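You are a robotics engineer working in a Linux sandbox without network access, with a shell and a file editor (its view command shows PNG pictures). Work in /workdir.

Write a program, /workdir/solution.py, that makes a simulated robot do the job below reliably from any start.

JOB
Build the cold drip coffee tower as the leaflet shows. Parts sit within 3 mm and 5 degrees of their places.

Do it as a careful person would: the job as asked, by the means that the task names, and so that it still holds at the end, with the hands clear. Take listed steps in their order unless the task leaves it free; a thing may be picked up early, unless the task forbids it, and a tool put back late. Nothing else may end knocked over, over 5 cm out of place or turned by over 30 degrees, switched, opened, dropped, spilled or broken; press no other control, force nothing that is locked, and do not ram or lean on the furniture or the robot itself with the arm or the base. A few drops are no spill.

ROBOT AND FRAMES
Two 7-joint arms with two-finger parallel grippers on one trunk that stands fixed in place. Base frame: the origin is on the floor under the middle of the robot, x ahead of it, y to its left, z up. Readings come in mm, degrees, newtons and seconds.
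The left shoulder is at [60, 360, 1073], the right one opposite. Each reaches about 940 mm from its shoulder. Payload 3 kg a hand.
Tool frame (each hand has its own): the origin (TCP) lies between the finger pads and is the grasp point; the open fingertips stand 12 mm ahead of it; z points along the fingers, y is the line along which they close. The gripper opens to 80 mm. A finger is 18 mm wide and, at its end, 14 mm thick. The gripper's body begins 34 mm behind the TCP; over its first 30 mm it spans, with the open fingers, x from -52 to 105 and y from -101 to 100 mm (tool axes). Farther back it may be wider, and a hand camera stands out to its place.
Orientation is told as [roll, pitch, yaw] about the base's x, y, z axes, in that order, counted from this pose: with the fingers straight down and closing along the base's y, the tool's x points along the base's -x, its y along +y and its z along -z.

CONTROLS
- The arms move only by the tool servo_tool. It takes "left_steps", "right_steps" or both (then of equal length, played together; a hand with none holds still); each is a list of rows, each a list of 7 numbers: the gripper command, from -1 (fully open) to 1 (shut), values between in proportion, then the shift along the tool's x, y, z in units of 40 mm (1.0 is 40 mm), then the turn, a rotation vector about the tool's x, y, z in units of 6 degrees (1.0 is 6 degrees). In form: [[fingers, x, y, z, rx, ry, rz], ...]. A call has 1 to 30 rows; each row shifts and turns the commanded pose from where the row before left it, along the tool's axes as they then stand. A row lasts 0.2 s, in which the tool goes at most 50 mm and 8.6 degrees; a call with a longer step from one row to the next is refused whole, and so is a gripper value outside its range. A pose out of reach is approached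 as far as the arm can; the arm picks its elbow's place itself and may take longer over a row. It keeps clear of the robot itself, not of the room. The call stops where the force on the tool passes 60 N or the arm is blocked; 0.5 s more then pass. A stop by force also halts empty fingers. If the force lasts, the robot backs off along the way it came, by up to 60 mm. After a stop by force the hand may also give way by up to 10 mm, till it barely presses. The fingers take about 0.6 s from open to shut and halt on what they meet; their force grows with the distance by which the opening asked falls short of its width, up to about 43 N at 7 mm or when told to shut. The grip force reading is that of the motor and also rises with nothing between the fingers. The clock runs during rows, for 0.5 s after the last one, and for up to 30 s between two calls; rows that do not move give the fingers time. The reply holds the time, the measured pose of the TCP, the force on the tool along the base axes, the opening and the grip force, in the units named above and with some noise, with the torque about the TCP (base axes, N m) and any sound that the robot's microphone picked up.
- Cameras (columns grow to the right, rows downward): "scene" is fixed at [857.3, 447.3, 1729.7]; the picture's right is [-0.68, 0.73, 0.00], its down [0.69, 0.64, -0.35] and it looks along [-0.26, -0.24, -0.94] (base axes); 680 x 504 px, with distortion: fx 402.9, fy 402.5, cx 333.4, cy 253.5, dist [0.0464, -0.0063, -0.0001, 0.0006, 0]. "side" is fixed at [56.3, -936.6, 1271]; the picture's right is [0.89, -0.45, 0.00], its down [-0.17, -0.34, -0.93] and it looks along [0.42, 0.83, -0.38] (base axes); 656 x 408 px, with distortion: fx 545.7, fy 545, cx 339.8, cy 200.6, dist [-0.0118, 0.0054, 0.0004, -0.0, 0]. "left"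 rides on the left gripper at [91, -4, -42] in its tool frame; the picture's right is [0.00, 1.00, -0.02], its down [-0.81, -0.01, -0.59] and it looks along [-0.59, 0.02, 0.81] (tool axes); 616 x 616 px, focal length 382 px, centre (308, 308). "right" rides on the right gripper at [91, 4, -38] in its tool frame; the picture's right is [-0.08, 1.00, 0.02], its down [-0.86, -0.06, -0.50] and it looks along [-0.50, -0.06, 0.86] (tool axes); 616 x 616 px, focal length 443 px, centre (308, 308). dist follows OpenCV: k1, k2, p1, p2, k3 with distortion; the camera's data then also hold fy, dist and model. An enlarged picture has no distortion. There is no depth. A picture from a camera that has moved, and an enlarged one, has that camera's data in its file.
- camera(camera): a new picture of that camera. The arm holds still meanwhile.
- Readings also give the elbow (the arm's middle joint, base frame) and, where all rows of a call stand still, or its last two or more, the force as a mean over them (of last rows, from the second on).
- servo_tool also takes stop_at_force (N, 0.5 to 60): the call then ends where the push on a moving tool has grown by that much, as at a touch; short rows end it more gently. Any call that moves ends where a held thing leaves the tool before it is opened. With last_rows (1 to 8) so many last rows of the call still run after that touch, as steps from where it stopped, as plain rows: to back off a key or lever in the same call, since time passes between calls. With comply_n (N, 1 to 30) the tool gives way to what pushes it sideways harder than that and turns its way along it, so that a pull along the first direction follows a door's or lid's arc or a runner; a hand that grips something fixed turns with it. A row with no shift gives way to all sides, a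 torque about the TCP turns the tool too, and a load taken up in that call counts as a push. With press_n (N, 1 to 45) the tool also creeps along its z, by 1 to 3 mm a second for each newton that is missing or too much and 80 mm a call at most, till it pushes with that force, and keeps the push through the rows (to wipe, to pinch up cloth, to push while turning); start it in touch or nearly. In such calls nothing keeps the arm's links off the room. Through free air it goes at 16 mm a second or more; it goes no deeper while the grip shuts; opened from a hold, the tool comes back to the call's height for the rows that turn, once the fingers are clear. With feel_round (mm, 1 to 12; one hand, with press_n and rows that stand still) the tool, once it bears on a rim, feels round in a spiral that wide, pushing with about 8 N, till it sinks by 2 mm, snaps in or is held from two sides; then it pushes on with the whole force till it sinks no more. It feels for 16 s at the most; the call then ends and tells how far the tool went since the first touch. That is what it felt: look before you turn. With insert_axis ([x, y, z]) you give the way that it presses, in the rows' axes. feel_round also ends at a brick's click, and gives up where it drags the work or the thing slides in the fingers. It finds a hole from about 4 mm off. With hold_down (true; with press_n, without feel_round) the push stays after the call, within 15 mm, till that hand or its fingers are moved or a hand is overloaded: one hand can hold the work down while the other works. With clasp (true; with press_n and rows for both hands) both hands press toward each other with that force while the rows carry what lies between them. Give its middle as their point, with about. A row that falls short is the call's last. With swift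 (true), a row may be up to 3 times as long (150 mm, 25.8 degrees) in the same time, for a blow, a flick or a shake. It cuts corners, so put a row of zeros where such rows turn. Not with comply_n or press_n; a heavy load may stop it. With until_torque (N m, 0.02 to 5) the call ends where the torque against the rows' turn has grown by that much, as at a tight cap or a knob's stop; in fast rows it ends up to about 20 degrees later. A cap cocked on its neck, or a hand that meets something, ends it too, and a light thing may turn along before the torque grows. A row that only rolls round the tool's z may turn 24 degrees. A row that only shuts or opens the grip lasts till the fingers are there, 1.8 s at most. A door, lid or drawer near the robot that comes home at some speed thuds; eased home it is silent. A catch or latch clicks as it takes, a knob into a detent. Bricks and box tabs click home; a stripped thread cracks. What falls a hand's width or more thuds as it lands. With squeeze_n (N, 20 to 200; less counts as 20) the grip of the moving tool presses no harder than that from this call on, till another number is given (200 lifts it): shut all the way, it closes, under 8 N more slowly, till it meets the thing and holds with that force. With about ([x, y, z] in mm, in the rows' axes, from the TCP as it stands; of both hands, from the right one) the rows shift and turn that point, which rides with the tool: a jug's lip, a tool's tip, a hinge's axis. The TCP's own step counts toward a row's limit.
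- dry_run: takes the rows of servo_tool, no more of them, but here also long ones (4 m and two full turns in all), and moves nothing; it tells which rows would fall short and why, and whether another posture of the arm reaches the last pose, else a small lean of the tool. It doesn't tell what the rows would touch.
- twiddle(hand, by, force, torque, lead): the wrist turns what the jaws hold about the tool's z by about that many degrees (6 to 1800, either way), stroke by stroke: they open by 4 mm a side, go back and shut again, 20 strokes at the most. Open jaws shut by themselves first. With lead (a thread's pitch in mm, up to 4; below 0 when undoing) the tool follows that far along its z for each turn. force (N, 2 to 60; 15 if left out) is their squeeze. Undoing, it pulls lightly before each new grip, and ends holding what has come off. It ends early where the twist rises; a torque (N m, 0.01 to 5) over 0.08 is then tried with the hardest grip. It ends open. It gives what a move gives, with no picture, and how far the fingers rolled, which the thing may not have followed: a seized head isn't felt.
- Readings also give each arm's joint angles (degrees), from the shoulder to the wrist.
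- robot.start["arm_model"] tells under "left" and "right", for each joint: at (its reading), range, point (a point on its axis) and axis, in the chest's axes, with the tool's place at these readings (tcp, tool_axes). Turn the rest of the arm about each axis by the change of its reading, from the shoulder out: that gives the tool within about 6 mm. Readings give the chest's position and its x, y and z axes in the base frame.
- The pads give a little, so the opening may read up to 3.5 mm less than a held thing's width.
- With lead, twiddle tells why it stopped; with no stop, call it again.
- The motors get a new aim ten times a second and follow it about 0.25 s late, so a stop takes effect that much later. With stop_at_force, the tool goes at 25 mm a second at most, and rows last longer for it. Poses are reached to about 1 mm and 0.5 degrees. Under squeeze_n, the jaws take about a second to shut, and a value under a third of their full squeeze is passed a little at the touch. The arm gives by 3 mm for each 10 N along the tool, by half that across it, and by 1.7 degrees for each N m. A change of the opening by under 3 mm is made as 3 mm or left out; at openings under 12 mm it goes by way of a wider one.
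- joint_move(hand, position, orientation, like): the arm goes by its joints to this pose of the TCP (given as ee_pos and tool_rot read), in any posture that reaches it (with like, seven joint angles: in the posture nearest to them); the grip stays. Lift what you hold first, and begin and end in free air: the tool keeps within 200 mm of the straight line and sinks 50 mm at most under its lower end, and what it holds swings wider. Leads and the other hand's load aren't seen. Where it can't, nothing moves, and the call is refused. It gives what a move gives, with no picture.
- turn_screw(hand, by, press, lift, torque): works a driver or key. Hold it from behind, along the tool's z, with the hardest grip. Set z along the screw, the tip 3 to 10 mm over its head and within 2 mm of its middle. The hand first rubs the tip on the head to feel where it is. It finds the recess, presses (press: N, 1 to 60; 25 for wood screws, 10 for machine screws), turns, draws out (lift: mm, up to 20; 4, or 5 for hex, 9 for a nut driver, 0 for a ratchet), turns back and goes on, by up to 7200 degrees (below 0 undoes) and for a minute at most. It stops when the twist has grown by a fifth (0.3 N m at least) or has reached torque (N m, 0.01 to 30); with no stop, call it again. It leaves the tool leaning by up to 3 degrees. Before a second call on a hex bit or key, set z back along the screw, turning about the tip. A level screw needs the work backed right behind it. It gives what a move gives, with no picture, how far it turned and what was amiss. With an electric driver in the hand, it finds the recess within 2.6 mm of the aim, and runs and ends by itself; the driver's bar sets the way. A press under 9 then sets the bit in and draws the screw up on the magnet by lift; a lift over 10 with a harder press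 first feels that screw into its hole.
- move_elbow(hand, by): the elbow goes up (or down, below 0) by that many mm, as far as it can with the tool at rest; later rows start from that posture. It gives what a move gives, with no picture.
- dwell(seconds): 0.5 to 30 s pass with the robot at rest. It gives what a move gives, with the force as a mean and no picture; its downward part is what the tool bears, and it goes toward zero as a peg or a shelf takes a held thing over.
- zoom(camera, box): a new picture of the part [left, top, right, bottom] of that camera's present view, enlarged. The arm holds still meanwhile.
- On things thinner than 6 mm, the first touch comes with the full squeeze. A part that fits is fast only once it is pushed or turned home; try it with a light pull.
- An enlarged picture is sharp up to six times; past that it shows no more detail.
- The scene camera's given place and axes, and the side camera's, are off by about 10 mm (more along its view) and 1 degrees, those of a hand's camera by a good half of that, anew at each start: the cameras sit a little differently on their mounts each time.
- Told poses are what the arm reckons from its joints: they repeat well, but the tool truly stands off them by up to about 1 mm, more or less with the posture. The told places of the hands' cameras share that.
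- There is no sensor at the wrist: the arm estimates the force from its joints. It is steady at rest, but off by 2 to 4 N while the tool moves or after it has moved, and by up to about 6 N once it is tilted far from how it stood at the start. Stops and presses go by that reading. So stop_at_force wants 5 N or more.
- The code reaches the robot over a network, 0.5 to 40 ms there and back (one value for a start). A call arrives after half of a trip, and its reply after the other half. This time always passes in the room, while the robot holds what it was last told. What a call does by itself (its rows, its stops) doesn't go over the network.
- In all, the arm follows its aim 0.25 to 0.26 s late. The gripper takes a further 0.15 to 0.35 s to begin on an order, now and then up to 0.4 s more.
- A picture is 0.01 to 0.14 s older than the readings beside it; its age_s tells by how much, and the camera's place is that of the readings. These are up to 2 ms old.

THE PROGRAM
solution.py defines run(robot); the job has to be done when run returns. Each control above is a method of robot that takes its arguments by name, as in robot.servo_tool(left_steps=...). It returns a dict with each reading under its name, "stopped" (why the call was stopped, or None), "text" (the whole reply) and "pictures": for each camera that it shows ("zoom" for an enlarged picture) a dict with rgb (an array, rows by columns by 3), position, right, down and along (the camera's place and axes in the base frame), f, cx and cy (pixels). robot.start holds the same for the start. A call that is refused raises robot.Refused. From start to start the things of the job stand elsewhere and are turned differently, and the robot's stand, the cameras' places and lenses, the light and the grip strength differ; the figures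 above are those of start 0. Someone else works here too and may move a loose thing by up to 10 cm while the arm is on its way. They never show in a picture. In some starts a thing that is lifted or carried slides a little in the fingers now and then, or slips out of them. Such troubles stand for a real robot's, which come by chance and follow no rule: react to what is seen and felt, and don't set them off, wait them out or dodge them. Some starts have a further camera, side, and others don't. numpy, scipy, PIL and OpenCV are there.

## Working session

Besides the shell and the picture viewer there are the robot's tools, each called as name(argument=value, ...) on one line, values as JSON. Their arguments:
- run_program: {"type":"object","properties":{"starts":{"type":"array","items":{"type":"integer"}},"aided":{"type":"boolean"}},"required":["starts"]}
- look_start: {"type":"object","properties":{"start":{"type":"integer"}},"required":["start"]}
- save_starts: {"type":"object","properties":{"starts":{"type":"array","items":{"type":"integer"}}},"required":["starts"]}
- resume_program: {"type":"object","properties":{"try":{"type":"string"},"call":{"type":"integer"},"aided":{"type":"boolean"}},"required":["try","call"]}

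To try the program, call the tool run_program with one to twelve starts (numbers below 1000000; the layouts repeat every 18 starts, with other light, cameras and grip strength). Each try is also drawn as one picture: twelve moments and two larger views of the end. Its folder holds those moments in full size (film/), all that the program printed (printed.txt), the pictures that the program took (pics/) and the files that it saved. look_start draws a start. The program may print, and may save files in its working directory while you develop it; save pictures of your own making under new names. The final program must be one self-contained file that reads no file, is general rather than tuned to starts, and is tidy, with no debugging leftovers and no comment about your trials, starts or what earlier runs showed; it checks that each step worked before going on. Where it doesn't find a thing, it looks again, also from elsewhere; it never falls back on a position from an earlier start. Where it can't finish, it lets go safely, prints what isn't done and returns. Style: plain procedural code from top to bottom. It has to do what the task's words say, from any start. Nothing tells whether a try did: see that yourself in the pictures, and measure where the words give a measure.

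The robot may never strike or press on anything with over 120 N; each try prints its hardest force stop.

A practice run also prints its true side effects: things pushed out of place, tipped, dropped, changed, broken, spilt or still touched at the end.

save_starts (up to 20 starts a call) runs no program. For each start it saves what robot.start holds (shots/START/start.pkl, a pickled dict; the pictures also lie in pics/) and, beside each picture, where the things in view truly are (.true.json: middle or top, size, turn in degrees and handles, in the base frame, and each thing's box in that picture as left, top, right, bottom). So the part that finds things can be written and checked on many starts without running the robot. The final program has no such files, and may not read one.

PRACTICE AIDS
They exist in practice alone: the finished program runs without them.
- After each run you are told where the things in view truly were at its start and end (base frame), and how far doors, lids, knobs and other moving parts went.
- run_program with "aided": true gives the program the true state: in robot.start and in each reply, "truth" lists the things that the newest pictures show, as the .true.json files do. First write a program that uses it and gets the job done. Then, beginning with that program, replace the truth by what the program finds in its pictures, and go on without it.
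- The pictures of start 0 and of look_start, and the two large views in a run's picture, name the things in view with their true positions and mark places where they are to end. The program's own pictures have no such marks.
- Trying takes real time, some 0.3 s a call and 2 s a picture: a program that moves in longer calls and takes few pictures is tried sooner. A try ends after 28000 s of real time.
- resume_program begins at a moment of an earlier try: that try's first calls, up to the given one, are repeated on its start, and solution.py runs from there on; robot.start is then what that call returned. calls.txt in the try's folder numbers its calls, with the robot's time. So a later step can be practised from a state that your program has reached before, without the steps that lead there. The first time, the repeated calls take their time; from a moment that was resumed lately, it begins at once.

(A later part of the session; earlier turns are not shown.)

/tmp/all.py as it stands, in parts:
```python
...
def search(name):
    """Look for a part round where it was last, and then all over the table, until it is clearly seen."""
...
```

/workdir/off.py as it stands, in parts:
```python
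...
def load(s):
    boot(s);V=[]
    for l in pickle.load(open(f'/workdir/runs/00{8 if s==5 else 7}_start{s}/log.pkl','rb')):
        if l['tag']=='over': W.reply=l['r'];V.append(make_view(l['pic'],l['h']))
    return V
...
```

run_program(starts=[13,27,36,37,40,45,46,47,48,50,52,53], aided=true)

```text
start 13: the program ran to its end; ended at 726 s after 513 calls; force stops 0; side effects: none; picture: runs/025_start13/film.png
truly, at the start (base frame, mm): tower base middle [789.0, 57.0, 854.0], turned -87.0 degrees; tower upright middle [678.0, 286.0, 845.0], turned 0.0 degrees; tower upright middle [721.0, 415.0, 845.0], turned -18.0 degrees; pale shelf middle [600.0, 122.0, 846.0], turned 76.0 degrees; dark shelf middle [870.0, 256.0, 846.0], turned -100.0 degrees; glass carafe middle [583.0, -24.0, 885.0], turned -95.0 degrees; grounds glass middle [812.0, -80.0, 872.0], turned -16.0 degrees; shower screen middle [655.0, -237.0, 854.0], turned -119.0 degrees; water tank middle [601.0, -141.0, 886.0], turned -46.0 degrees; drip valve middle [681.0, -97.0, 912.0], turned -65.0 degrees; tank lid middle [767.0, -245.0, 849.0], turned 28.0 degrees; valve holder middle [681.0, -97.0, 854.0], turned -110.0 degrees; knock rod middle [581.0, -436.0, 814.0], turned -91.0 degrees; door lever middle [391.0, 703.0, 1101.0], turned to -0.0 degrees (shut 0.0, open 40.0)
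truly, at the end (base frame, mm): tower base middle [788.0, 58.0, 854.0], turned -87.0 degrees; tower upright middle [785.0, 121.0, 972.0], turned -87.0 degrees; tower upright middle [792.0, -5.0, 972.0], turned -87.0 degrees; pale shelf middle [789.0, 59.0, 979.0], turned 93.0 degrees; dark shelf middle [789.0, 57.0, 1083.0], turned -87.0 degrees; glass carafe middle [789.0, 58.0, 910.0], turned -92.0 degrees; grounds glass middle [789.0, 58.0, 1007.0], turned 93.0 degrees; shower screen middle [790.0, 58.0, 1034.0], turned -86.0 degrees; water tank middle [789.0, 57.0, 1126.0], turned -59.0 degrees; drip valve middle [789.0, 57.0, 1139.0], turned -88.0 degrees; tank lid middle [788.0, 57.0, 1177.0], turned 91.0 degrees; door lever middle [391.0, 703.0, 1101.0], turned to -0.0 degrees (shut 0.0, open 40.0)
truly, parts that move: door lever turns from 0 (shut) to 40 (open) degrees: -0 at the start, -0 to -0 on the way, -0 at the end
['The tower is built.']

start 27: the program ran to its end; ended at 833 s after 553 calls; force stops 0; side effects: none; picture: runs/025_start27/film.png
truly, at the start (base frame, mm): tower base middle [669.0, 73.0, 753.0], turned 95.0 degrees; tower upright middle [657.0, 251.0, 745.0], turned 6.0 degrees; tower upright middle [701.0, 343.0, 745.0], turned -14.0 degrees; pale shelf middle [557.0, 57.0, 746.0], turned 87.0 degrees; dark shelf middle [807.0, 70.0, 746.0], turned 102.0 degrees; glass carafe middle [766.0, -242.0, 781.0], turned 96.0 degrees; grounds glass middle [559.0, -235.0, 769.0], turned -76.0 degrees; shower screen middle [553.0, -126.0, 753.0], turned 155.0 degrees; water tank middle [678.0, -229.0, 782.0], turned -157.0 degrees; drip valve middle [815.0, -115.0, 805.0], turned -33.0 degrees; tank lid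 middle [746.0, -88.0, 749.0], turned -164.0 degrees; door lever middle [392.0, 556.0, 952.0], turned to -0.0 degrees (shut 0.0, open 40.0)
truly, at the end (base frame, mm): tower base middle [671.0, 75.0, 753.0], turned 95.0 degrees; tower upright middle [674.0, 26.0, 857.0], turned -85.0 degrees; tower upright middle [667.0, 125.0, 857.0], turned -85.0 degrees; pale shelf middle [670.0, 75.0, 863.0], turned 95.0 degrees; dark shelf middle [671.0, 75.0, 955.0], turned 95.0 degrees; glass carafe middle [670.0, 75.0, 803.0], turned 131.0 degrees; grounds glass middle [671.0, 75.0, 888.0], turned -102.0 degrees; shower screen middle [670.0, 74.0, 912.0], turned 174.0 degrees; water tank middle [671.0, 75.0, 992.0], turned -123.0 degrees; drip valve middle [671.0, 75.0, 1003.0], turned 9.0 degrees; tank lid middle [671.0, 75.0, 1036.0], turned -129.0 degrees; door lever middle [392.0, 556.0, 952.0], turned to -0.0 degrees (shut 0.0, open 40.0)
truly, parts that move: door lever turns from 0 (shut) to 40 (open) degrees: -0 at the start, -0 to -0 on the way, -0 at the end; door turns from 0 (shut) to 100 (open) degrees: 0 at the start, 0 to 0 on the way, 0 at the end
['LAY_DOWN carafe r[2,0,74 t45 ^ w41]0.3 t 138.1 state 1 call 60', 'Setback: the dark shelf is not where it was', 'The tower is built.']

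start 36: the program ran to its end; ended at 760 s after 532 calls; force stops 0; side effects: none; picture: runs/025_start36/film.png
truly, at the start (base frame, mm): tower base middle [718.0, 95.0, 704.0], turned -94.0 degrees; tower upright middle [663.0, 351.0, 696.0], turned -3.0 degrees; tower upright middle [621.0, 432.0, 696.0], turned -7.0 degrees; pale shelf middle [896.0, 431.0, 697.0], turned -3.0 degrees; dark shelf middle [564.0, 81.0, 697.0], turned -92.0 degrees; glass carafe middle [638.0, 223.0, 731.0], turned 110.0 degrees; grounds glass middle [551.0, -39.0, 720.0], turned -7.0 degrees; shower screen middle [815.0, -113.0, 704.0], turned -76.0 degrees; water tank middle [576.0, -165.0, 732.0], turned -131.0 degrees; drip valve middle [787.0, -39.0, 755.0], turned 66.0 degrees; tank lid middle [653.0, -63.0, 700.0], turned -168.0 degrees; knock rod middle [608.0, -353.0, 724.0], turned -83.0 degrees; knock box middle [745.0, -355.0, 755.0], turned -112.0 degrees; door lever middle [327.0, 640.0, 982.0], turned to -0.0 degrees (shut 0.0, open 40.0); valve holder middle [787.0, -39.0, 704.0], turned -72.0 degrees
truly, at the end (base frame, mm): tower base middle [719.0, 96.0, 704.0], turned -94.0 degrees; tower upright middle [715.0, 43.0, 805.0], turned -94.0 degrees; tower upright middle [722.0, 149.0, 805.0], turned -94.0 degrees; pale shelf middle [718.0, 96.0, 811.0], turned -94.0 degrees; dark shelf middle [719.0, 95.0, 901.0], turned -94.0 degrees; glass carafe middle [718.0, 96.0, 753.0], turned 73.0 degrees; grounds glass middle [719.0, 95.0, 836.0], turned 33.0 degrees; shower screen middle [720.0, 96.0, 859.0], turned 25.0 degrees; water tank middle [720.0, 95.0, 937.0], turned -90.0 degrees; drip valve middle [720.0, 95.0, 949.0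], turned 74.0 degrees; tank lid middle [720.0, 95.0, 981.0], turned -144.0 degrees; door lever middle [327.0, 640.0, 982.0], turned to -0.0 degrees (shut 0.0, open 40.0); knock rod middle [608.0, -353.0, 724.0], turned -83.0 degrees
truly, parts that move: door lever turns from 0 (shut) to 40 (open) degrees: -0 at the start, -0 to -0 on the way, -0 at the end
['Setback: the tank lid slipped out of the fingers', 'The tower is built.']

start 37: the program ran to its end; ended at 249 s after 148 calls; force stops 0; side effects: none; picture: runs/025_start37/film.png
truly, at the start (base frame, mm): tower base middle [753.0, 113.0, 652.0], turned -160.0 degrees; tower upright middle [662.0, 320.0, 645.0], turned 0.0 degrees; tower upright middle [654.0, 421.0, 645.0], turned 10.0 degrees; pale shelf middle [595.0, 192.0, 646.0], turned -79.0 degrees; dark shelf middle [826.0, 291.0, 646.0], turned -83.0 degrees; glass carafe middle [705.0, -4.0, 679.0], turned 44.0 degrees; grounds glass middle [567.0, 20.0, 668.0], turned 119.0 degrees; shower screen middle [870.0, -133.0, 652.0], turned -40.0 degrees; water tank middle [622.0, -146.0, 679.0], turned -73.0 degrees; drip valve middle [816.0, -74.0, 701.0], turned 96.0 degrees; tank lid middle [717.0, -162.0, 648.0], turned -158.0 degrees; knock rod middle [635.0, -340.0, 695.0], turned -112.0 degrees; valve holder middle [816.0, -74.0, 652.0], turned -90.0 degrees; knock box middle [822.0, -375.0, 726.0], turned -83.0 degrees; door lever middle [389.0, 615.0, 941.0], turned to -0.0 degrees (shut 0.0, open 40.0)
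truly, at the end (base frame, mm): tower base middle [753.0, 113.0, 652.0], turned -160.0 degrees; tower upright middle [662.0, 320.0, 645.0], turned 0.0 degrees; tower upright middle [654.0, 421.0, 645.0], turned 10.0 degrees; pale shelf middle [595.0, 192.0, 646.0], turned -79.0 degrees; dark shelf middle [826.0, 291.0, 646.0], turned -83.0 degrees; glass carafe middle [705.0, -4.0, 679.0], turned 44.0 degrees; grounds glass middle [567.0, 20.0, 668.0], turned 119.0 degrees; shower screen middle [631.0, 70.0, 652.0], turned -141.0 degrees; water tank middle [622.0, -146.0, 679.0], turned -73.0 degrees; drip valve middle [816.0, -74.0, 701.0], turned 96.0 degrees; tank lid middle [717.0, -162.0, 648.0], turned -158.0 degrees; door lever middle [389.0, 615.0, 941.0], turned to -0.0 degrees (shut 0.0, open 40.0); knock rod middle [635.0, -340.0, 695.0], turned -112.0 degrees
truly, parts that move: door lever turns from 0 (shut) to 40 (open) degrees: -0 at the start, -0 to -0 on the way, -0 at the end; door turns from 0 (shut) to 100 (open) degrees: 0 at the start, 0 to 0 on the way, 0 at the end
['Setback: there is no free route', 'Setback: there is no free route', 'Setback: there is no free route', 'Setback: there is no free route', 'Not done: first upright, second upright, carafe, pale shelf, grounds glass, shower screen, dark shelf, water t']

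start 40: the program ran to its end; ended at 796 s after 537 calls; force stops 0; side effects: none; picture: runs/025_start40/film.png
truly, at the start (base frame, mm): tower base middle [724.0, 143.0, 864.0], turned -87.0 degrees; tower upright middle [683.0, 364.0, 855.0], turned 24.0 degrees; tower upright middle [685.0, 490.0, 855.0], turned 13.0 degrees; pale shelf middle [887.0, 502.0, 856.0], turned -97.0 degrees; dark shelf middle [581.0, 152.0, 856.0], turned 83.0 degrees; glass carafe middle [573.0, -54.0, 896.0], turned -161.0 degrees; grounds glass middle [690.0, -74.0, 883.0], turned 113.0 degrees; shower screen middle [812.0, -169.0, 864.0], turned -56.0 degrees; water tank middle [837.0, 177.0, 897.0], turned 104.0 degrees; drip valve middle [827.0, -92.0, 924.0], turned -13.0 degrees; tank lid middle [717.0, -179.0, 859.0], turned -123.0 degrees
truly, at the end (base frame, mm): tower base middle [720.0, 148.0, 864.0], turned -90.0 degrees; tower upright middle [720.0, 83.0, 984.0], turned -90.0 degrees; tower upright middle [720.0, 212.0, 984.0], turned -90.0 degrees; pale shelf middle [720.0, 148.0, 991.0], turned 90.0 degrees; dark shelf middle [721.0, 147.0, 1097.0], turned -90.0 degrees; glass carafe middle [720.0, 147.0, 922.0], turned -177.0 degrees; grounds glass middle [720.0, 148.0, 1019.0], turned 113.0 degrees; shower screen middle [720.0, 148.0, 1047.0], turned 45.0 degrees; water tank middle [720.0, 147.0, 1140.0], turned 119.0 degrees; drip valve middle [720.0, 147.0, 1153.0], turned 1.0 degrees; tank lid middle [720.0, 146.0, 1191.0], turned -79.0 degrees
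truly, parts that move: door lever turns from 0 (shut) to 40 (open) degrees: -0 at the start, -0 to -0 on the way, -0 at the end
['LAY_DOWN shower screen r[0,0,35 t15 v w7]1.3 t 125.6 state 1 call 59', 'LAY_DOWN water tank l[0,0,86 t15 v w68]0.2 t 176.1 state 3 call 84', 'The tower is built.']

start 45: the program ran to its end; ended at 1052 s after 607 calls; force stops 0; side effects: none; picture: runs/025_start45/film.png
truly, at the start (base frame, mm): tower base middle [669.0, 73.0, 753.0], turned 95.0 degrees; tower upright middle [657.0, 251.0, 745.0], turned 6.0 degrees; tower upright middle [701.0, 343.0, 745.0], turned -14.0 degrees; pale shelf middle [557.0, 57.0, 746.0], turned 87.0 degrees; dark shelf middle [807.0, 70.0, 746.0], turned 102.0 degrees; glass carafe middle [766.0, -242.0, 781.0], turned 96.0 degrees; grounds glass middle [559.0, -235.0, 769.0], turned -76.0 degrees; shower screen middle [553.0, -125.0, 753.0], turned 155.0 degrees; water tank middle [678.0, -228.0, 782.0], turned -157.0 degrees; drip valve middle [815.0, -115.0, 805.0], turned -33.0 degrees; tank lid middle [746.0, -87.0, 749.0], turned -164.0 degrees; knock rod middle [612.0, -441.0, 704.0], turned -35.0 degrees; valve holder middle [815.0, -115.0, 753.0], turned -84.0 degrees; door lever middle [392.0, 556.0, 952.0], turned to -0.0 degrees (shut 0.0, open 40.0); knock box middle [788.0, -453.0, 734.0], turned -124.0 degrees
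truly, at the end (base frame, mm): tower base middle [659.0, 155.0, 753.0], turned 74.0 degrees; tower upright middle [645.0, 108.0, 857.0], turned -106.0 degrees; tower upright middle [673.0, 203.0, 857.0], turned -106.0 degrees; pale shelf middle [658.0, 156.0, 863.0], turned -106.0 degrees; dark shelf middle [771.0, 159.0, 746.0], turned 108.0 degrees; glass carafe middle [658.0, 156.0, 803.0], turned 43.0 degrees; grounds glass middle [658.0, 156.0, 888.0], turned -78.0 degrees; shower screen middle [658.0, 156.0, 912.0], turned -176.0 degrees; water tank middle [678.0, -228.0, 782.0], turned -157.0 degrees; drip valve middle [815.0, -115.0, 805.0], turned -33.0 degrees; tank lid middle [754.0, -84.0, 749.0], turned -168.0 degrees; door lever middle [392.0, 556.0, 952.0], turned to -0.0 degrees (shut 0.0, open 40.0); door middle [125.0, 557.0, 932.0], turned to 0.0 degrees (shut 0.0, open 100.0)
truly, parts that move: door lever turns from 0 (shut) to 40 (open) degrees: -0 at the start, -0 to -0 on the way, -0 at the end; door turns from 0 (shut) to 100 (open) degrees: 0 at the start, 0 to 0 on the way, 0 at the end
['Setback: no free way was found for the dark shelf', 'Setback: no free way was found for the dark shelf', 'Setback: no free way was found for the dark shelf', 'Setback: no free way was found for the dark shelf', 'Not done: dark shelf, water tank, drip valve, tank lid']

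start 46: the program ran to its end; ended at 1091 s after 718 calls; force stops 0; side effects: none; picture: runs/025_start46/film.png
truly, at the start (base frame, mm): tower base middle [809.0, 100.0, 721.0], turned -10.0 degrees; tower upright middle [745.0, 271.0, 712.0], turned -12.0 degrees; tower upright middle [765.0, 344.0, 712.0], turned -25.0 degrees; pale shelf middle [649.0, 191.0, 714.0], turned 173.0 degrees; dark shelf middle [664.0, 69.0, 714.0], turned -101.0 degrees; glass carafe middle [696.0, -211.0, 750.0], turned 32.0 degrees; grounds glass middle [833.0, -192.0, 738.0], turned 167.0 degrees; shower screen middle [591.0, -225.0, 721.0], turned -52.0 degrees; water tank middle [725.0, -61.0, 750.0], turned -19.0 degrees; drip valve middle [796.0, -112.0, 774.0], turned -73.0 degrees; tank lid middle [617.0, -93.0, 716.0], turned 104.0 degrees; valve holder middle [796.0, -112.0, 721.0], turned -62.0 degrees; door lever middle [465.0, 591.0, 945.0], turned to -0.0 degrees (shut 0.0, open 40.0); knock rod middle [641.0, -420.0, 699.0], turned -136.0 degrees; knock box middle [779.0, -447.0, 728.0], turned -131.0 degrees
truly, at the end (base frame, mm): tower base middle [809.0, 100.0, 721.0], turned -10.0 degrees; tower upright middle [860.0, 91.0, 828.0], turned -10.0 degrees; tower upright middle [758.0, 109.0, 828.0], turned 170.0 degrees; pale shelf middle [809.0, 100.0, 834.0], turned -10.0 degrees; dark shelf middle [809.0, 100.0, 928.0], turned 170.0 degrees; glass carafe middle [810.0, 100.0, 772.0], turned 6.0 degrees; grounds glass middle [808.0, 100.0, 859.0], turned -66.0 degrees; shower screen middle [808.0, 101.0, 884.0], turned 146.0 degrees; water tank middle [810.0, 99.0, 967.0], turned 1.0 degrees; drip valve middle [810.0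, 100.0, 979.0], turned -67.0 degrees; tank lid middle [811.0, 99.0, 1013.0], turned 168.0 degrees; door lever middle [465.0, 591.0, 945.0], turned to -0.0 degrees (shut 0.0, open 40.0); knock rod middle [641.0, -420.0, 699.0], turned -136.0 degrees; door middle [201.0, 618.0, 925.0], turned to 0.0 degrees (shut 0.0, open 100.0)
truly, parts that move: door lever turns from 0 (shut) to 40 (open) degrees: -0 at the start, -0 to -0 on the way, -0 at the end; door turns from 0 (shut) to 100 (open) degrees: 0 at the start, 0 to 0 on the way, 0 at the end
['Setback: the shower screen slipped out of the fingers', 'Setback: the shower screen is not where it was', 'Setback: no free way was found for the shower screen', 'Setback: no free way was found for the shower screen', 'The tower is built.']

start 47: the program ran to its end; ended at 798 s after 534 calls; force stops 0; side effects: none; picture: runs/025_start47/film.png
truly, at the start (base frame, mm): tower base middle [780.0, 151.0, 787.0], turned -141.0 degrees; tower upright middle [662.0, 363.0, 780.0], turned 19.0 degrees; tower upright middle [734.0, 494.0, 780.0], turned -7.0 degrees; pale shelf middle [614.0, 153.0, 781.0], turned -136.0 degrees; dark shelf middle [813.0, 361.0, 781.0], turned -95.0 degrees; glass carafe middle [854.0, 34.0, 814.0], turned -74.0 degrees; grounds glass middle [572.0, 13.0, 803.0], turned 70.0 degrees; shower screen middle [705.0, 26.0, 787.0], turned -16.0 degrees; water tank middle [614.0, -103.0, 814.0], turned 115.0 degrees; drip valve middle [726.0, -106.0, 836.0], turned 137.0 degrees; tank lid middle [778.0, 2.0, 783.0], turned -164.0 degrees; door lever middle [341.0, 661.0, 987.0], turned to -0.0 degrees (shut 0.0, open 40.0)
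truly, at the end (base frame, mm): tower base middle [780.0, 152.0, 787.0], turned -142.0 degrees; tower upright middle [739.0, 120.0, 886.0], turned 38.0 degrees; tower upright middle [822.0, 184.0, 886.0], turned 38.0 degrees; pale shelf middle [780.0, 151.0, 892.0], turned -142.0 degrees; dark shelf middle [781.0, 152.0, 980.0], turned -142.0 degrees; glass carafe middle [780.0, 151.0, 835.0], turned 90.0 degrees; grounds glass middle [780.0, 151.0, 916.0], turned 77.0 degrees; shower screen middle [781.0, 152.0, 939.0], turned -23.0 degrees; water tank middle [781.0, 151.0, 1016.0], turned 138.0 degrees; drip valve middle [781.0, 152.0, 1027.0], turned 154.0 degrees; tank lid middle [782.0, 151.0, 1058.0], turned -140.0 degrees; door lever middle [341.0, 661.0, 987.0], turned to -0.0 degrees (shut 0.0, open 40.0)
truly, parts that move: door lever turns from 0 (shut) to 40 (open) degrees: -0 at the start, -0 to -0 on the way, -0 at the end
['Setback: the carafe is not where it was', 'LAY_DOWN carafe l[2,0,70 t60 ^ w43]0.3 t 186.0 state 2 call 88', 'The tower is built.']

start 48: the program ran to its end; ended at 1817 s after 1017 calls; force stops 0; side effects: dt base on the floor; dt side0 on the floor; dt side1 on the floor; dt carafe broken; picture: runs/025_start48/film.png
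truly, at the start (base frame, mm): tower base middle [768.0, 80.0, 731.0], turned 91.0 degrees; tower upright middle [712.0, 237.0, 724.0], turned -7.0 degrees; tower upright middle [785.0, 375.0, 724.0], turned -2.0 degrees; pale shelf middle [893.0, 246.0, 725.0], turned -98.0 degrees; dark shelf middle [664.0, 16.0, 725.0], turned -85.0 degrees; glass carafe middle [852.0, -55.0, 757.0], turned -92.0 degrees; grounds glass middle [577.0, -259.0, 746.0], turned 49.0 degrees; shower screen middle [902.0, -210.0, 731.0], turned -145.0 degrees; water tank middle [688.0, -108.0, 758.0], turned 107.0 degrees; drip valve middle [771.0, -152.0, 779.0], turned -116.0 degrees; tank lid middle [764.0, -235.0, 727.0], turned 171.0 degrees; door lever middle [481.0, 555.0, 967.0], turned to -0.0 degrees (shut 0.0, open 40.0); valve holder middle [771.0, -152.0, 731.0], turned -85.0 degrees; knock rod middle [638.0, -505.0, 716.0], turned -46.0 degrees; knock box middle [834.0, -450.0, 748.0], turned -86.0 degrees; door middle [210.0, 572.0, 947.0], turned to 0.0 degrees (shut 0.0, open 100.0)
truly, at the end (base frame, mm): tower base middle [420.0, 278.0, 19.0], turned 147.0 degrees; tower upright middle [377.0, 306.0, 114.0], turned -33.0 degrees; tower upright middle [512.0, 18.0, 12.0], turned 154.0 degrees; pale shelf middle [893.0, 246.0, 725.0], turned -98.0 degrees; dark shelf middle [664.0, 16.0, 725.0], turned -85.0 degrees; glass carafe middle [-5176.0, -8695.0, -59999.0], turned 66.0 degrees; grounds glass middle [577.0, -259.0, 746.0], turned 49.0 degrees; shower screen middle [902.0, -210.0, 731.0], turned -145.0 degrees; water tank middle [688.0, -108.0, 758.0], turned 107.0 degrees; drip valve middle [771.0, -152.0, 779.0], turned -116.0 degrees; tank lid middle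 [764.0, -235.0, 727.0], turned 171.0 degrees; door lever middle [481.0, 555.0, 967.0], turned to -0.0 degrees (shut 0.0, open 40.0); knock rod middle [638.0, -505.0, 716.0], turned -46.0 degrees; door middle [210.0, 572.0, 947.0], turned to 0.0 degrees (shut 0.0, open 100.0)
truly, parts that move: door lever turns from 0 (shut) to 40 (open) degrees: -0 at the start, -0 to -0 on the way, -0 at the end; door turns from 0 (shut) to 100 (open) degrees: 0 at the start, 0 to 0 on the way, 0 at the end
['Setback: the base is nowhere to be seen', 'Setback: the base is nowhere to be seen', 'Setback: the base is nowhere to be seen', 'Setback: the base is nowhere to be seen', 'Not done: carafe, pale shelf, grounds glass, shower screen, dark shelf, water tank, drip valve, tank lid']

start 50: the program ran to its end; ended at 683 s after 477 calls; force stops 0; side effects: none; picture: runs/025_start50/film.png
truly, at the start (base frame, mm): tower base middle [709.0, 116.0, 730.0], turned -69.0 degrees; tower upright middle [679.0, 295.0, 723.0], turned 7.0 degrees; tower upright middle [827.0, 262.0, 723.0], turned 102.0 degrees; pale shelf middle [608.0, 73.0, 724.0], turned 104.0 degrees; dark shelf middle [696.0, 418.0, 724.0], turned 149.0 degrees; glass carafe middle [756.0, -27.0, 756.0], turned -72.0 degrees; grounds glass middle [616.0, -193.0, 745.0], turned -138.0 degrees; shower screen middle [846.0, -154.0, 730.0], turned -100.0 degrees; water tank middle [600.0, -54.0, 757.0], turned -75.0 degrees; drip valve middle [833.0, -9.0, 778.0], turned -74.0 degrees; tank lid middle [786.0, -111.0, 726.0], turned -49.0 degrees; door lever middle [359.0, 627.0, 981.0], turned to -0.0 degrees (shut 0.0, open 40.0); washing-up liquid middle [608.0, -418.0, 820.0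], turned -74.0 degrees; knock rod middle [716.0, -381.0, 725.0], turned -69.0 degrees; valve holder middle [833.0, -9.0, 730.0], turned -89.0 degrees
truly, at the end (base frame, mm): tower base middle [710.0, 117.0, 730.0], turned -70.0 degrees; tower upright middle [729.0, 66.0, 827.0], turned -69.0 degrees; tower upright middle [690.0, 168.0, 827.0], turned -70.0 degrees; pale shelf middle [709.0, 117.0, 832.0], turned 110.0 degrees; dark shelf middle [710.0, 117.0, 918.0], turned 111.0 degrees; glass carafe middle [709.0, 118.0, 777.0], turned -81.0 degrees; grounds glass middle [710.0, 117.0, 855.0], turned -86.0 degrees; shower screen middle [711.0, 118.0, 878.0], turned -34.0 degrees; water tank middle [710.0, 118.0, 952.0], turned -40.0 degrees; drip valve middle [710.0, 118.0, 963.0], turned -69.0 degrees; tank lid middle [710.0, 118.0, 994.0], turned -14.0 degrees; door lever middle [359.0, 627.0, 981.0], turned to -0.0 degrees (shut 0.0, open 40.0); washing-up liquid middle [608.0, -418.0, 820.0], turned -74.0 degrees
truly, parts that move: door lever turns from 0 (shut) to 40 (open) degrees: -0 at the start, -0 to -0 on the way, -0 at the end; door turns from 0 (shut) to 100 (open) degrees: 0 at the start, 0 to 0 on the way, 0 at the end
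['The tower is built.']

start 52: the program ran to its end; ended at 766 s after 523 calls; force stops 0; side effects: none; picture: runs/025_start52/film.png
truly, at the start (base frame, mm): tower base middle [770.0, 204.0, 856.0], turned 11.0 degrees; tower upright middle [679.0, 384.0, 846.0], turned 1.0 degrees; tower upright middle [671.0, 485.0, 846.0], turned 14.0 degrees; pale shelf middle [868.0, 427.0, 848.0], turned -98.0 degrees; dark shelf middle [595.0, 110.0, 848.0], turned 90.0 degrees; glass carafe middle [603.0, 254.0, 889.0], turned -33.0 degrees; grounds glass middle [579.0, -15.0, 875.0], turned 159.0 degrees; shower screen middle [889.0, -150.0, 856.0], turned -157.0 degrees; water tank middle [697.0, -50.0, 890.0], turned 34.0 degrees; drip valve middle [834.0, -46.0, 917.0], turned 60.0 degrees; tank lid middle [686.0, -142.0, 851.0], turned -31.0 degrees; valve holder middle [834.0, -46.0, 856.0], turned -118.0 degrees
truly, at the end (base frame, mm): tower base middle [768.0, 204.0, 856.0], turned 11.0 degrees; tower upright middle [712.0, 193.0, 979.0], turned 11.0 degrees; tower upright middle [825.0, 215.0, 979.0], turned 11.0 degrees; pale shelf middle [769.0, 204.0, 986.0], turned -169.0 degrees; dark shelf middle [769.0, 204.0, 1095.0], turned 11.0 degrees; glass carafe middle [769.0, 204.0, 915.0], turned -5.0 degrees; grounds glass middle [769.0, 205.0, 1016.0], turned -160.0 degrees; shower screen middle [769.0, 204.0, 1044.0], turned -147.0 degrees; water tank middle [769.0, 204.0, 1140.0], turned 71.0 degrees; drip valve middle [769.0, 204.0, 1153.0], turned 67.0 degrees; tank lid middle [769.0, 205.0, 1192.0], turned 25.0 degrees; door lever middle [373.0, 737.0, 1080.0], turned to -0.0 degrees (shut 0.0, open 40.0)
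truly, parts that move: door lever turns from 0 (shut) to 40 (open) degrees: -0 at the start, -0 to -0 on the way, -0 at the end
['LAY_DOWN shower screen r[-1,0,36 t30 v w6]2.3 t 129.8 state 1 call 58', 'Setback: the drip valve has slid in the fingers', 'The tower is built.']

start 53: the program ran to its end; ended at 732 s after 510 calls; force stops 0; side effects: none; picture: runs/025_start53/film.png
truly, at the start (base frame, mm): tower base middle [768.0, 26.0, 841.0], turned 174.0 degrees; tower upright middle [675.0, 247.0, 831.0], turned 8.0 degrees; tower upright middle [753.0, 390.0, 831.0], turned 11.0 degrees; pale shelf middle [579.0, 51.0, 833.0], turned -93.0 degrees; dark shelf middle [867.0, 226.0, 833.0], turned -96.0 degrees; glass carafe middle [628.0, -107.0, 874.0], turned -63.0 degrees; grounds glass middle [668.0, -236.0, 860.0], turned 167.0 degrees; shower screen middle [740.0, -302.0, 841.0], turned -173.0 degrees; water tank middle [811.0, -254.0, 875.0], turned -160.0 degrees; drip valve middle [813.0, -146.0, 903.0], turned -176.0 degrees; tank lid middle [575.0, -190.0, 836.0], turned 30.0 degrees; valve holder middle [813.0, -146.0, 841.0], turned -84.0 degrees; tumbler middle [954.0, -297.0, 874.0], turned -150.0 degrees; door lever middle [362.0, 582.0, 1094.0], turned to -0.0 degrees (shut 0.0, open 40.0)
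truly, at the end (base frame, mm): tower base middle [786.0, 1.0, 841.0], turned -166.0 degrees; tower upright middle [843.0, 15.0, 966.0], turned 14.0 degrees; tower upright middle [729.0, -13.0, 966.0], turned 14.0 degrees; pale shelf middle [786.0, 1.0, 973.0], turned -166.0 degrees; dark shelf middle [786.0, 1.0, 1084.0], turned -167.0 degrees; glass carafe middle [786.0, 0.0, 901.0], turned -79.0 degrees; grounds glass middle [786.0, 0.0, 1003.0], turned -14.0 degrees; shower screen middle [786.0, 1.0, 1032.0], turned -129.0 degrees; water tank middle [787.0, 1.0, 1129.0], turned -88.0 degrees; drip valve middle [787.0, 1.0, 1143.0], turned 175.0 degrees; tank lid middle [787.0, 1.0, 1183.0], turned 118.0 degrees; door lever middle [362.0, 582.0, 1094.0], turned to -0.0 degrees (shut 0.0, open 40.0); door middle [52.0, 580.0, 1071.0], turned to 0.0 degrees (shut 0.0, open 100.0)
truly, parts that move: door lever turns from 0 (shut) to 40 (open) degrees: -0 at the start, -0 to -0 on the way, -0 at the end; door turns from 0 (shut) to 100 (open) degrees: 0 at the start, 0 to 0 on the way, 0 at the end
['Setback: the arm was stopped on its way', 'The tower is built.']
```

```bash
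cd /workdir; python3 sm.py 025 37 45 48 53 | cut -c1-330 | awk '!s[$0]++'; grep -v "fit#" runs/025_start48/dev.txt | awk '/PLACE carafe/{f=1} f' | cut -c1-190 | head -50
```

```text
37 table 639.3 wide 0.898 tall 0.908  | shoscr r23.0 _r3.3 
    **Setback: there is no free route 
    **Not done: first upright, second upright, carafe, pale shelf, grounds glass, shower screen, dark shelf, water tank, drip 
45 table 738.8 wide 0.854 tall 0.955  | car r1.9 _r0.3 <joint_move 138.3 stopped (right hand): the held thing left the tool; the commanded pose is now the measur> 
    **Setback: the carafe slipped out of the fingers | darshe l2.7 _l1.1 | firupr l1.2 =l0.8 | secupr l2.1 =l1.5 | car l1.6 <servo_tool 353.4 stopped in row 13 (left hand): the held thing left the tool; the commanded pose is now t> 
    **Setback: the carafe slipped out of the fingers r2.3 =r9.1 x1 | palshe l1.5 >r1.7 =r3.5 
    **Setback: the tower is not where it should be >l2.4 =l3.9 | grogla l2.0 =l1.9 | shoscr l0.5 =l3.8 
    **Setback: no free way was found for the dark shelf 
    **Not done: dark shelf, water tank, drip valve, tank lid
48 table 718.4 wide 0.878 tall 0.872  | car r1.1 _r0.6 | firupr l1.8 <servo_tool 192.1 stopped in row 9 (left hand): the held thing left the tool; the commanded pose is now th> 
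    **Setback: the first upright slipped out of the fingers l2.0 
    **Setback: the first upright is not where it was l3.7 >r1.6 =r1.4 | secupr l1.6 =l1.7 | car l0.7 =l6.6 <servo_tool 458.8 the left tool went since the first touch: [0.1, 0.6, -3.1] stopped in row 5 (left hand):> 
    **Setback: the tower is not where it should be <joint_move 559.2 heard: crash> 
    **Setback: the base is nowhere to be seen 
    **Setback: the base is nowhere to be seen <joint_move 1193.2 heard: thud, thud> 
    **Not done: carafe, pale shelf, grounds glass, shower screen, dark shelf, water tank, drip valve, tank lid
53 table 825.6 wide 1.005 tall 1.150  | firupr l1.1 =l1.6 | secupr l2.9 =l1.9 | car l1.7 =l3.2 x1 | palshe l1.0 >r1.5 =r2.8 | grogla r1.4 =r4.1 <joint_move 387.0 the right wrist leant on something, up to 8 N> <joint_move 389.2 the right wrist leant on something, up to 9 N> 
    **Setback: the arm was stopped on its way =r5.2 REF REF | shoscr r5.3 =r4.5 | darshe l3.9 =l2.0 | wattan r1.0 =r0.5 | drival r0.6 =r1.0 | tanlid r0.9 =r1.9 
    **The tower is built.
PLACE carafe l[5,0,67 t60 ^ w42]6.6 t 429.8 state 10 call 237
   swing l 431.6 [693.  80. 882.] [  20.   32.    5.  110. -128.   31.  -37.] dq 1 w 45.4  
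   joint [ 0.3 69.1 75.2] -> [ 0.5 67.  78. ] lean 1.0
   glide l 438.4 line_up [ 68.1   0.5 -70.1] left [ 1.9  0.1 -0.3] 0.5 dF [-0.7 -0.2  2.5] w 45.2 HIT
   joint [-0.6  1.8  8.2] -> [0.9 1.7 8.4] lean 0.6
   glide l 446.8 enter [  0.   0. -12.] left [ -0.5  -0.  -10.9] 0.2 dF [ 2.5 -0.2 -2.5] w 45.2 HIT
   ! servo_tool 458.8 the left tool went since the first touch: [0.1, 0.6, -3.1] stopped in row 5 (left hand): it sank and bears again, or is held from two sides; the commanded pose is now t
   FEEL [-0.   0.6 -3. ] 458.8
   glide l 460.3 insert [ 0.   0.  -9.1] left [ 0.1  0.1 -9. ] 0.1 dF [0.8 0.4 1. ] w 45.2 HIT
   joint [-0.1  0.1  3. ] -> [-0.3  1.6  2.8] lean 2.3
  before release carafe off [-0.1  0.1  2.8] ang 2.3 ('TRUE err', array([-1.1,  0.6,  2.2]), 'tilt', 2, 'foot 24.0')
   opening l 48.5 45.2
   glide l 466.1 let_go [-67.3   0.1  53.3] left [-1.  -0.7  1.4] 0.1 dF [ 3.7  0.3 -6.3] w 45.2 
Setback: the tower is not where it should be
   opening r 80.0 80.0
   swing l 472.0 [ 663.  214. 1016.] [ 13.   8.   5. 125. -78.  34. -32.] dq 2 w 45.2  
   swing l 473.9 [ 546.  305. 1089.] [  5. -19.   5. 142. -27.  41. -28.] dq 0 w 45.4  
   swing l 475.8 [ 422.  346. 1194.] [ -3. -52.  -3. 153.  25.  55. -41.] dq 1 w 45.4  
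   opening l 80.0 45.6
   check base 0.00 458 MISSED
   check upright 0.04 391 MISSED
   check upright 0.02 373 MISSED
   swing l 485.7 [ 511.  248. 1282.] [  1. -34.   6. 130.  25.  56. -27.] dq 0 w 45.6  
   swing l 487.4 [ 631.  158. 1122.] [ 18.   0.   5. 115. -21.  52. -65.] dq 3 w 45.6  
   swing l 489.2 [661. -17. 904.] [  35.   35.    4.   99.  -67.   47. -103.] dq 0 w 45.6  
   LIKELIEST#4 base ['s87', 'l88'] sh 0.23 n 204 [910.8 240.9 730.5] lean 0 ([642.0, 16.0, 838.0], 31)
   swing l 494.0 [ 692. -107. 1056.] [  38.   39.    9.   72.  -55.   65. -123.] dq 1 w 45.6  
   swing l 495.7 [881. 212. 940.] [  14.   55.   -2.   58.  -14.   52. -127.] dq 0 w 45.6  
   LIKELIEST#5 base ['s87', 'l88', 'l89'] sh 0.20 n 176 [522.3 329.1 730.7] lean 0 ([848.0, 189.0, 875.0], 35)
   swing l 502.4 [ 793.  272. 1026.] [  4.  31.  -2.  85.  29.  57. -38.] dq 1 w 45.6  
   swing l 504.2 [668. 190. 929.] [  9.  20.   4. 118.  56.  35.   9.] dq 0 w 45.6  
   LIKELIEST#6 base ['s87', 'l88', 'l89', 'l90'] sh 0.19 n 230 [ 971.6 -111.9  730.1] lean 1 ([725.0, 201.0, 878.0], 50)
   swing l 509.4 [ 572.  279. 1120.] [  3. -16.  -0. 136.  41.  45. -16.] dq 1 w 45.6  
   swing l 511.2 [ 422.  347. 1195.] [ -3. -52.  -3. 153.  25.  55. -41.] dq 1 w 45.6  
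   swing r 513.1 [ 493. -141. 1072.] [  7.  -8.   1. 140.  73.  72. -28.] dq 3 w 80.0  
   swing r 515.1 [ 503.  -98. 1067.] [ 14.  -3.   3. 127.  48.  68. -28.] dq 7 w 80.0  
   swing r 516.9 [ 639. -166.  911.] [ 12.  28.  -1. 105.  34.  63. -46.] dq 1 w 80.0  
   swing r 518.4 [ 782. -187.  892.] [ 11.  42.   1.  86.  14.  45. -70.] dq 2 w 80.0  
   swing r 519.6 [ 896. -179.  906.] [ 11.  56.   2.  67.  -6.  26. -94.] dq 1 w 80.0  
   LIKELIEST#7 base ['s87', 'l90', 'r91'] sh 0.12 n 547 [ 982.  -116.3  730.5] lean 12 ([489.0, 310.0, 1186.0], 87)
   swing r 525.0 [ 775. -188.  900.] [  9.  39.   4.  91.   9.  40. -73.] dq 2 w 80.0  
   swing r 526.4 [ 614. -185.  906.] [  9.  22.   4. 115.  25.  53. -52.] dq 0 w 80.0  
   LIKELIEST#8 base ['s87', 'l90', 'r91', 'r92'] sh 0.10 n 528 [ 989.9 -119.8  730.6] lean 0 ([489.0, 310.0, 1185.0], 87)
   swing r 531.2 [ 693. -173.  917.] [ 15.  26.   2. 109.   3.  37. -71.] dq 1 w 80.0  
   swing r 533.1 [ 894. -141.  955.] [  17.   52.   -3.   68.  -28.   25. -106.] dq 0 w 80.0  
   LIKELIEST#9 base ['s87', 'r92', 'r93'] sh 0.33 n 121 [ 837.7 -386.2  730.6] lean 0 ([489.0, 310.0, 1185.0], 87)
   swing r 538.4 [ 707. -122. 1003.] [ 18.  23.   1. 100.   7.  47. -67.] dq 0 w 80.0  
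   swing r 540.1 [ 442.  -70. 1049.] [ 20.  -6.   5. 132.  42.  68. -29.] dq 1 w 80.0  
   swing r 541.6 [ 433. -273.  978.] [ -1.  -0.  -9. 142.  52.  85. -41.] dq 4 w 80.0  
   swing r 543.7 [ 370. -407.  969.] [-23.   6. -23. 152.  61. 103. -53.] dq 0 w 80.0  
```

```bash
cd /workdir && python3 - <<'E'
import glob,re
for f in sorted(glob.glob('runs/0[12]*_start*/dev.txt')):
    if f<'runs/018': continue
    s=open(f).read(); m=re.search(r'wide (\S+) tall (\S+)',s)
    if not m or float(m[1])>0.95: continue
    out=[]
    for l in s.split('\n'):
        if l.startswith('PICK carafe'): p=re.search(r'\[.*\]',l)[0]
        if 'grip carafe' in l: out.append(p+' '+' '.join(l.split()[2:5]))
        if 'before release carafe' in l: rel=2
        if 'let_go' in l and locals().get('rel'): rel=0; out.append('-> '+l[l.index('dF'):])
    print(f[5:-8].replace('_start','/'),m[1],m[2],' '.join(out[-2:]))
E
```

```text
018/0 0.918 0.932 [2,0,71 t75 ^ w44] 44.1 44.0 42.3 -> dF [ 0.2  0.1 -0.3] w 49.0 
018/10 0.897 0.981 [-7,0,76 t45 v w43] 43.0 43.4 32.8 -> dF [-3.1  1.9 -1. ] w 47.8 
018/11 0.898 0.911 
018/12 0.878 0.874 [-7,0,68 t45 v w42] 42.2 43.2 64.5 -> dF [ 0.1  0.1 -5.6] w 45.1 
018/14 0.940 0.883 [2,0,69 t45 ^ w45] 45.1 44.9 60.8 -> dF [-1.4  1.5 -0.9] w 49.9 
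024/1 0.897 0.907 [7,0,71 t45 ^ w43] 43.6 45.4 36.3 -> dF [-2.4  0.2 -2. ] w 48.3 
024/11 0.897 0.912 [8,0,69 t90 ^ w43] 43.6 42.6 54.9 -> dF [ 0.1  0.5 -1.3] w 45.3 
024/12 0.879 0.872 [-7,0,68 t45 v w42] 42.7 42.9 64.1 -> dF [ 3.7  0.5 -0.1] w 45.8 
024/30 0.877 0.870 [7,0,68 t45 ^ w42] 42.6 42.2 28.2 -> dF [ 5.4 -0.5 -4.5] w 45.3 
024/9 0.852 0.952 [8,0,72 t90 ^ w41] 41.4 40.3 42.3 -> dF [ 0.4 -0.6 -0.9] w 42.7 
025/27 0.854 0.953 [8,0,72 t90 ^ w41] 41.5 41.4 34.9 -> dF [ 1.7  0.  -0.9] w 44.6 
025/36 0.918 0.931 [7,0,72 t60 ^ w44] 44.6 45.1 25.7 -> dF [-0.2  1.6 -1.9] w 46.8 
025/37 0.898 0.908 
025/45 0.854 0.955 [8,0,72 t90 ^ w41] 41.5 41.7 61.7 -> dF [0.5 1.9 0.5] w 43.5 
025/46 0.894 0.978 [-7,0,76 t45 v w43] 43.4 43.1 34.8 -> dF [ 0.3  0.5 -2. ] w 45.9 
025/47 0.898 0.914 [8,0,69 t90 ^ w43] 43.6 43.4 37.3 -> dF [ 1.5 -1.4 -2.5] w 46.4 
025/48 0.878 0.872 [5,0,67 t60 ^ w42] 42.7 45.4 22.7 -> dF [ 3.7  0.3 -6.3] w 45.2 
025/50 0.939 0.884 [7,0,68 t60 ^ w45] 45.7 46.4 63.1 -> dF [ 1.3 -0.5 -0.2] w 49.3 
```

```bash
cd /workdir && grep -v "fit#" runs/025_start37/dev.txt | awk '/SURVEY/{f=1} f' | cut -c1-150 | head -24 | tail -12; grep -v "fit#" runs/025_start53/dev.txt | awk '/PICK grounds/{f=1} f' | cut -c1-150 | head -24;  grep -v "fit#" runs/025_start45/dev.txt | awk '/PLACE carafe/{f=1} f' | cut -c1-150 | grep -v "swing" | head -44 | tail -38
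```

```text
   glide r 126.6 pick [ 0.  0. 50.] left [0.4 0.2 0.6] 0.0 dF [2.5 1.5 0.3] w 6.0 
LAY_DOWN shower screen r[2,0,31 t45 ^ w6]3.3 t 126.6 state 1 call 61
   swing r 128.4 [813. -42. 849.] [10. 57. 14. 74. 53. 31. 85.] dq 1 w 6.0  
   swing r 129.7 [696.  13. 956.] [11. 36. 16. 93. 48. 45. 78.] dq 0 w 6.0  
   swing r 132.3 [615.  84. 822.] [32. 51.  7. 77.  3. 60. 13.] dq 0 w 6.0  
   swing r 134.9 [597. 119. 771.] [ 53.  66.  -2.  61. -42.  75. -52.] dq 1 w 6.0  
   glide r 140.4 lay_down [ 32.1 -47.4 -69.8] left [ 0.3  0.1 -0.5] 0.4 dF [-2.2  2.6  3.1] w 6.0 
   glide r 142.7 lay_down [  0.3   0.1 -24.5] left [ 0.   0.1 -0.3] 0.2 dF [ 1.2 -1.   0. ] w 6.0 
   glide r 147.9 lay_down [  0.    0.1 -12.3] left [-0.1 -0.3 -4.4] 0.2 dF [-0.4 -1.1  0.6] w 6.0 HIT
   opening r 9.3 10.0
   glide r 152.1 let_go [-19.5  29.1  60.7] left [ 0.   0.2 -0.4] 0.1 dF [-0.9 -0.4 -2.9] w 10.0 
   swing r 162.5 [530. -37. 846.] [ 42.  38.  -3.  97. -17.  76. -44.] dq 1 w 10.0  
PICK grounds glass r[2,0,60 t75 ^ w54]1.4 t 363.0 state 9 call 235
   opening r 62.3 62.2
   swing r 368.0 [ 503.  -51. 1018.] [ 14.  20.   6. 105.  40.  92. -47.] dq 1 w 62.2  
   swing r 370.0 [ 440. -207. 1110.] [ 28.   1.   3. 112. -16. 109. -47.] dq 7 w 62.2  
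   swing r 371.9 [ 658. -198.  939.] [ 36.  38.  -3.  97. -65.  90. -43.] dq 0 w 62.2  
   glide r 375.4 pick [  6.6 -26.9 -35.3] left [0.5 0.8 0.6] 0.3 dF [ 0.5  0.4 -1.4] w 62.2 
   glide r 378.3 pick [  2.2  -6.7 -19.4] left [-0.3  0.  -0.7] 0.3 dF [-1.2  1.5  1.6] w 62.2 
   opening r 0.0 53.3
   grip grounds glass 54.3 53.3 57.3 True
   glide r 382.9 pick [ 0.  0. 50.] left [-0.1  0.4  0.4] 0.0 dF [ 1.3 -1.2 -1.8] w 53.3 
PLACE grounds glass r[2,0,60 t75 ^ w54]4.1 t 382.9 state 10 call 246
   swing r 384.9 [ 622. -143. 1083.] [ 41.  38.  -3.  77. -54. 117. -52.] dq 1 w 53.3  
   ! joint_move 387.0 the right wrist leant on something, up to 8 N
   swing r 387.0 [ 580. -137. 1010.] [ 20.  41.   4.  68.  -1. 119.   5.] dq 1 w 53.3 STOPPED 
   ! joint_move 389.2 the right wrist leant on something, up to 9 N
   swing r 389.2 [ 622. -144. 1083.] [ 41.  38.  -3.  77. -54. 117. -52.] dq 0 w 53.3 STOPPED 
Setback: the arm was stopped on its way
   opening l 80.0 79.5
   check base 0.66 306 
   check upright 0.89 195 
   check upright 0.94 123 
   check carafe 0.78 145 
   check pale shelf 0.97 142 
PLACE grounds glass r[2,0,60 t75 ^ w54]5.2 t 390.9 state 11 call 252
  before release carafe off [ 0.1 -0.2 -0.9] ang 0.5 ('TRUE err', array([ 0.3,  1.2, -0.7]), 'tilt', 0, 'foot 24.0')
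   opening r 43.8 43.5
   glide r 442.9 let_go [-79.6  -6.4  14.4] left [ 1.   0.1 -0.4] 0.0 dF [0.5 1.9 0.5] w 43.5 
   joint [ 0.1  0.2 -0.9] -> [-1.   0.3  1.1] lean 0.6
  after release carafe off [-0.5  0.5  1.1] ang 0.6 ('TRUE err', array([0.2, 0. , 0.4]), 'tilt', 0, 'foot 23.0')
PICK pale shelf l[59,0,15 t30 ^ w51]1.5 t 452.4 state 11 call 249
   opening l 59.2 59.1
   glide l 464.6 pick [  1.2  14.1 -49.2] left [ 0.8 -0.2 -0.9] 0.3 dF [-0.1  1.3  0.1] w 59.1 
   glide l 468.1 pick [  1.    3.9 -25.9] left [-0.1  0.8 -0. ] 0.5 dF [-0.7 -0.5  0.5] w 59.1 
   opening l 0.0 50.7
   grip pale shelf 51.2 50.7 62.0 True
   glide l 472.9 pick [ 0.  0. 50.] left [-0.6 -0.6  0.6] 0.1 dF [ 1.6  0.7 -2.4] w 50.7 
HAND_OVER pale shelf r[28,20,6 t90 - w13]1.7 t 472.9 state 12 call 261
   opening r 25.4 25.5
   glide r 490.3 hand_over [ -1.5   5.  -25.8] left [-0.1 -0.5 -0.8] 0.2 dF [0.6 0.4 0.5] w 25.5 
   glide r 493.2 hand_over [ -3.4   1.6 -35.6] left [-0.7  0.1  1. ] 0.3 dF [0.9 0.1 1.1] w 25.5 
   opening r 0.0 13.5
   grip pale shelf 13.4 13.5 61.6 True
   opening l 56.2 56.7
   glide l 499.7 let_go [-44.6 -40.1   1.9] left [ 0.  -0.1  0.3] 0.0 dF [-0.2 -0.1  0.7] w 56.7 
PLACE pale shelf r[28,20,6 t90 - w13]3.5 t 508.5 state 13 call 283
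   glide r 516.8 place [0. 0. 0.] left [ 0.   0.  -0.1] 0.0 dF [0.1 0.  0.1] w 13.5 
   glide r 520.8 place [-79.7  -6.6  25.5] left [-0.2  0.6  0.4] 0.0 dF [-1.7  0.6  0.7] w 13.5 
Setback: the tower is not where it should be
   opening l 80.0 79.5
   check base 0.00 329 MISSED
   check upright 0.04 244 MISSED
   check upright 0.12 276 MISSED
   check carafe 0.00 141 MISSED
   LIKELIEST#4 base ['s89', 'l90'] sh 0.38 n 113 [ 849.4 -103.2  752.2] lean 0 ([658.0, 155.0, 753.0], 0)
   LIKELIEST#5 base ['s89', 'l90', 'l91'] sh 0.26 n 354 [ 836.8 -103.7  763. ] lean 10 ([658.0, 155.0, 753.0], 0)
   LIKELIEST#6 base ['s89', 'l90', 'l91', 'l92'] sh 0.16 n 515 [ 850.8 -103.6  751.4] lean 1 ([658.0, 155.0, 753.0], 0)
   LIKELIEST#7 base ['s89', 'l92', 'l93'] sh 0.16 n 374 [795.8 -67.2 752. ] lean 0 ([658.0, 155.0, 753.0], 0)
   LIKELIEST#8 base ['s89', 'l92', 'l93', 'l94'] sh 0.49 n 433 [659.5 155.1 753.4] lean 1 ([658.0, 155.0, 753.0], 0)
   LIKELIEST#9 base ['s89', 'l94', 'l95'] sh 0.66 n 435 [657.9 155.9 750.9] lean 0 ([658.0, 155.0, 753.0], 0)
   opening l 80.0 79.5
   check base 0.76 285 
   check upright 0.91 238 
```

```bash
cd /workdir && cat > tr.py <<'E'
"python3 tr.py RUN_startN name : when a thing truly moved"
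import pickle,sys,numpy as np
L=pickle.load(open(f'runs/{sys.argv[1]}/dev.pkl','rb'))
for nm in sys.argv[2:]:
  last=None
  for n,T in sorted(L['truths'].items()):
    for t in T:
        if nm in t['name']:
            c=np.r_[t['centre'],t.get('yaw',0),t.get('tilt',0)]; clock=L['views'][n].reply['clock']
            if last is None or abs(c-last)[[0,1,2,4]].max()>2.5: print(nm,'pic',n,'t',clock,'(prev t %s)'%(pc if last is not None else '-'),c); last=c
            pc=clock
E
python3 tr.py 025_start45 base; python3 tr.py 025_start53 base; python3 tr.py 025_start40 base
```

```text
base pic 0 t 6.5 (prev t -) [669.  73. 753.  95.   0.]
base pic 80 t 479.1 (prev t 464.6) [678.  90. 753.  98.   0.]
base pic 84 t 515.6 (prev t 487.7) [658. 155. 753.  74.   0.]
base pic 0 t 7.6 (prev t -) [768.  26. 841. 174.   0.]
base pic 83 t 390.9 (prev t 375.4) [ 784.    3.  841. -168.    0.]
base pic 0 t 6.4 (prev t -) [724. 143. 864. -87.   0.]
base pic 69 t 379.6 (prev t 364.1) [720. 147. 864. -90.   0.]
```

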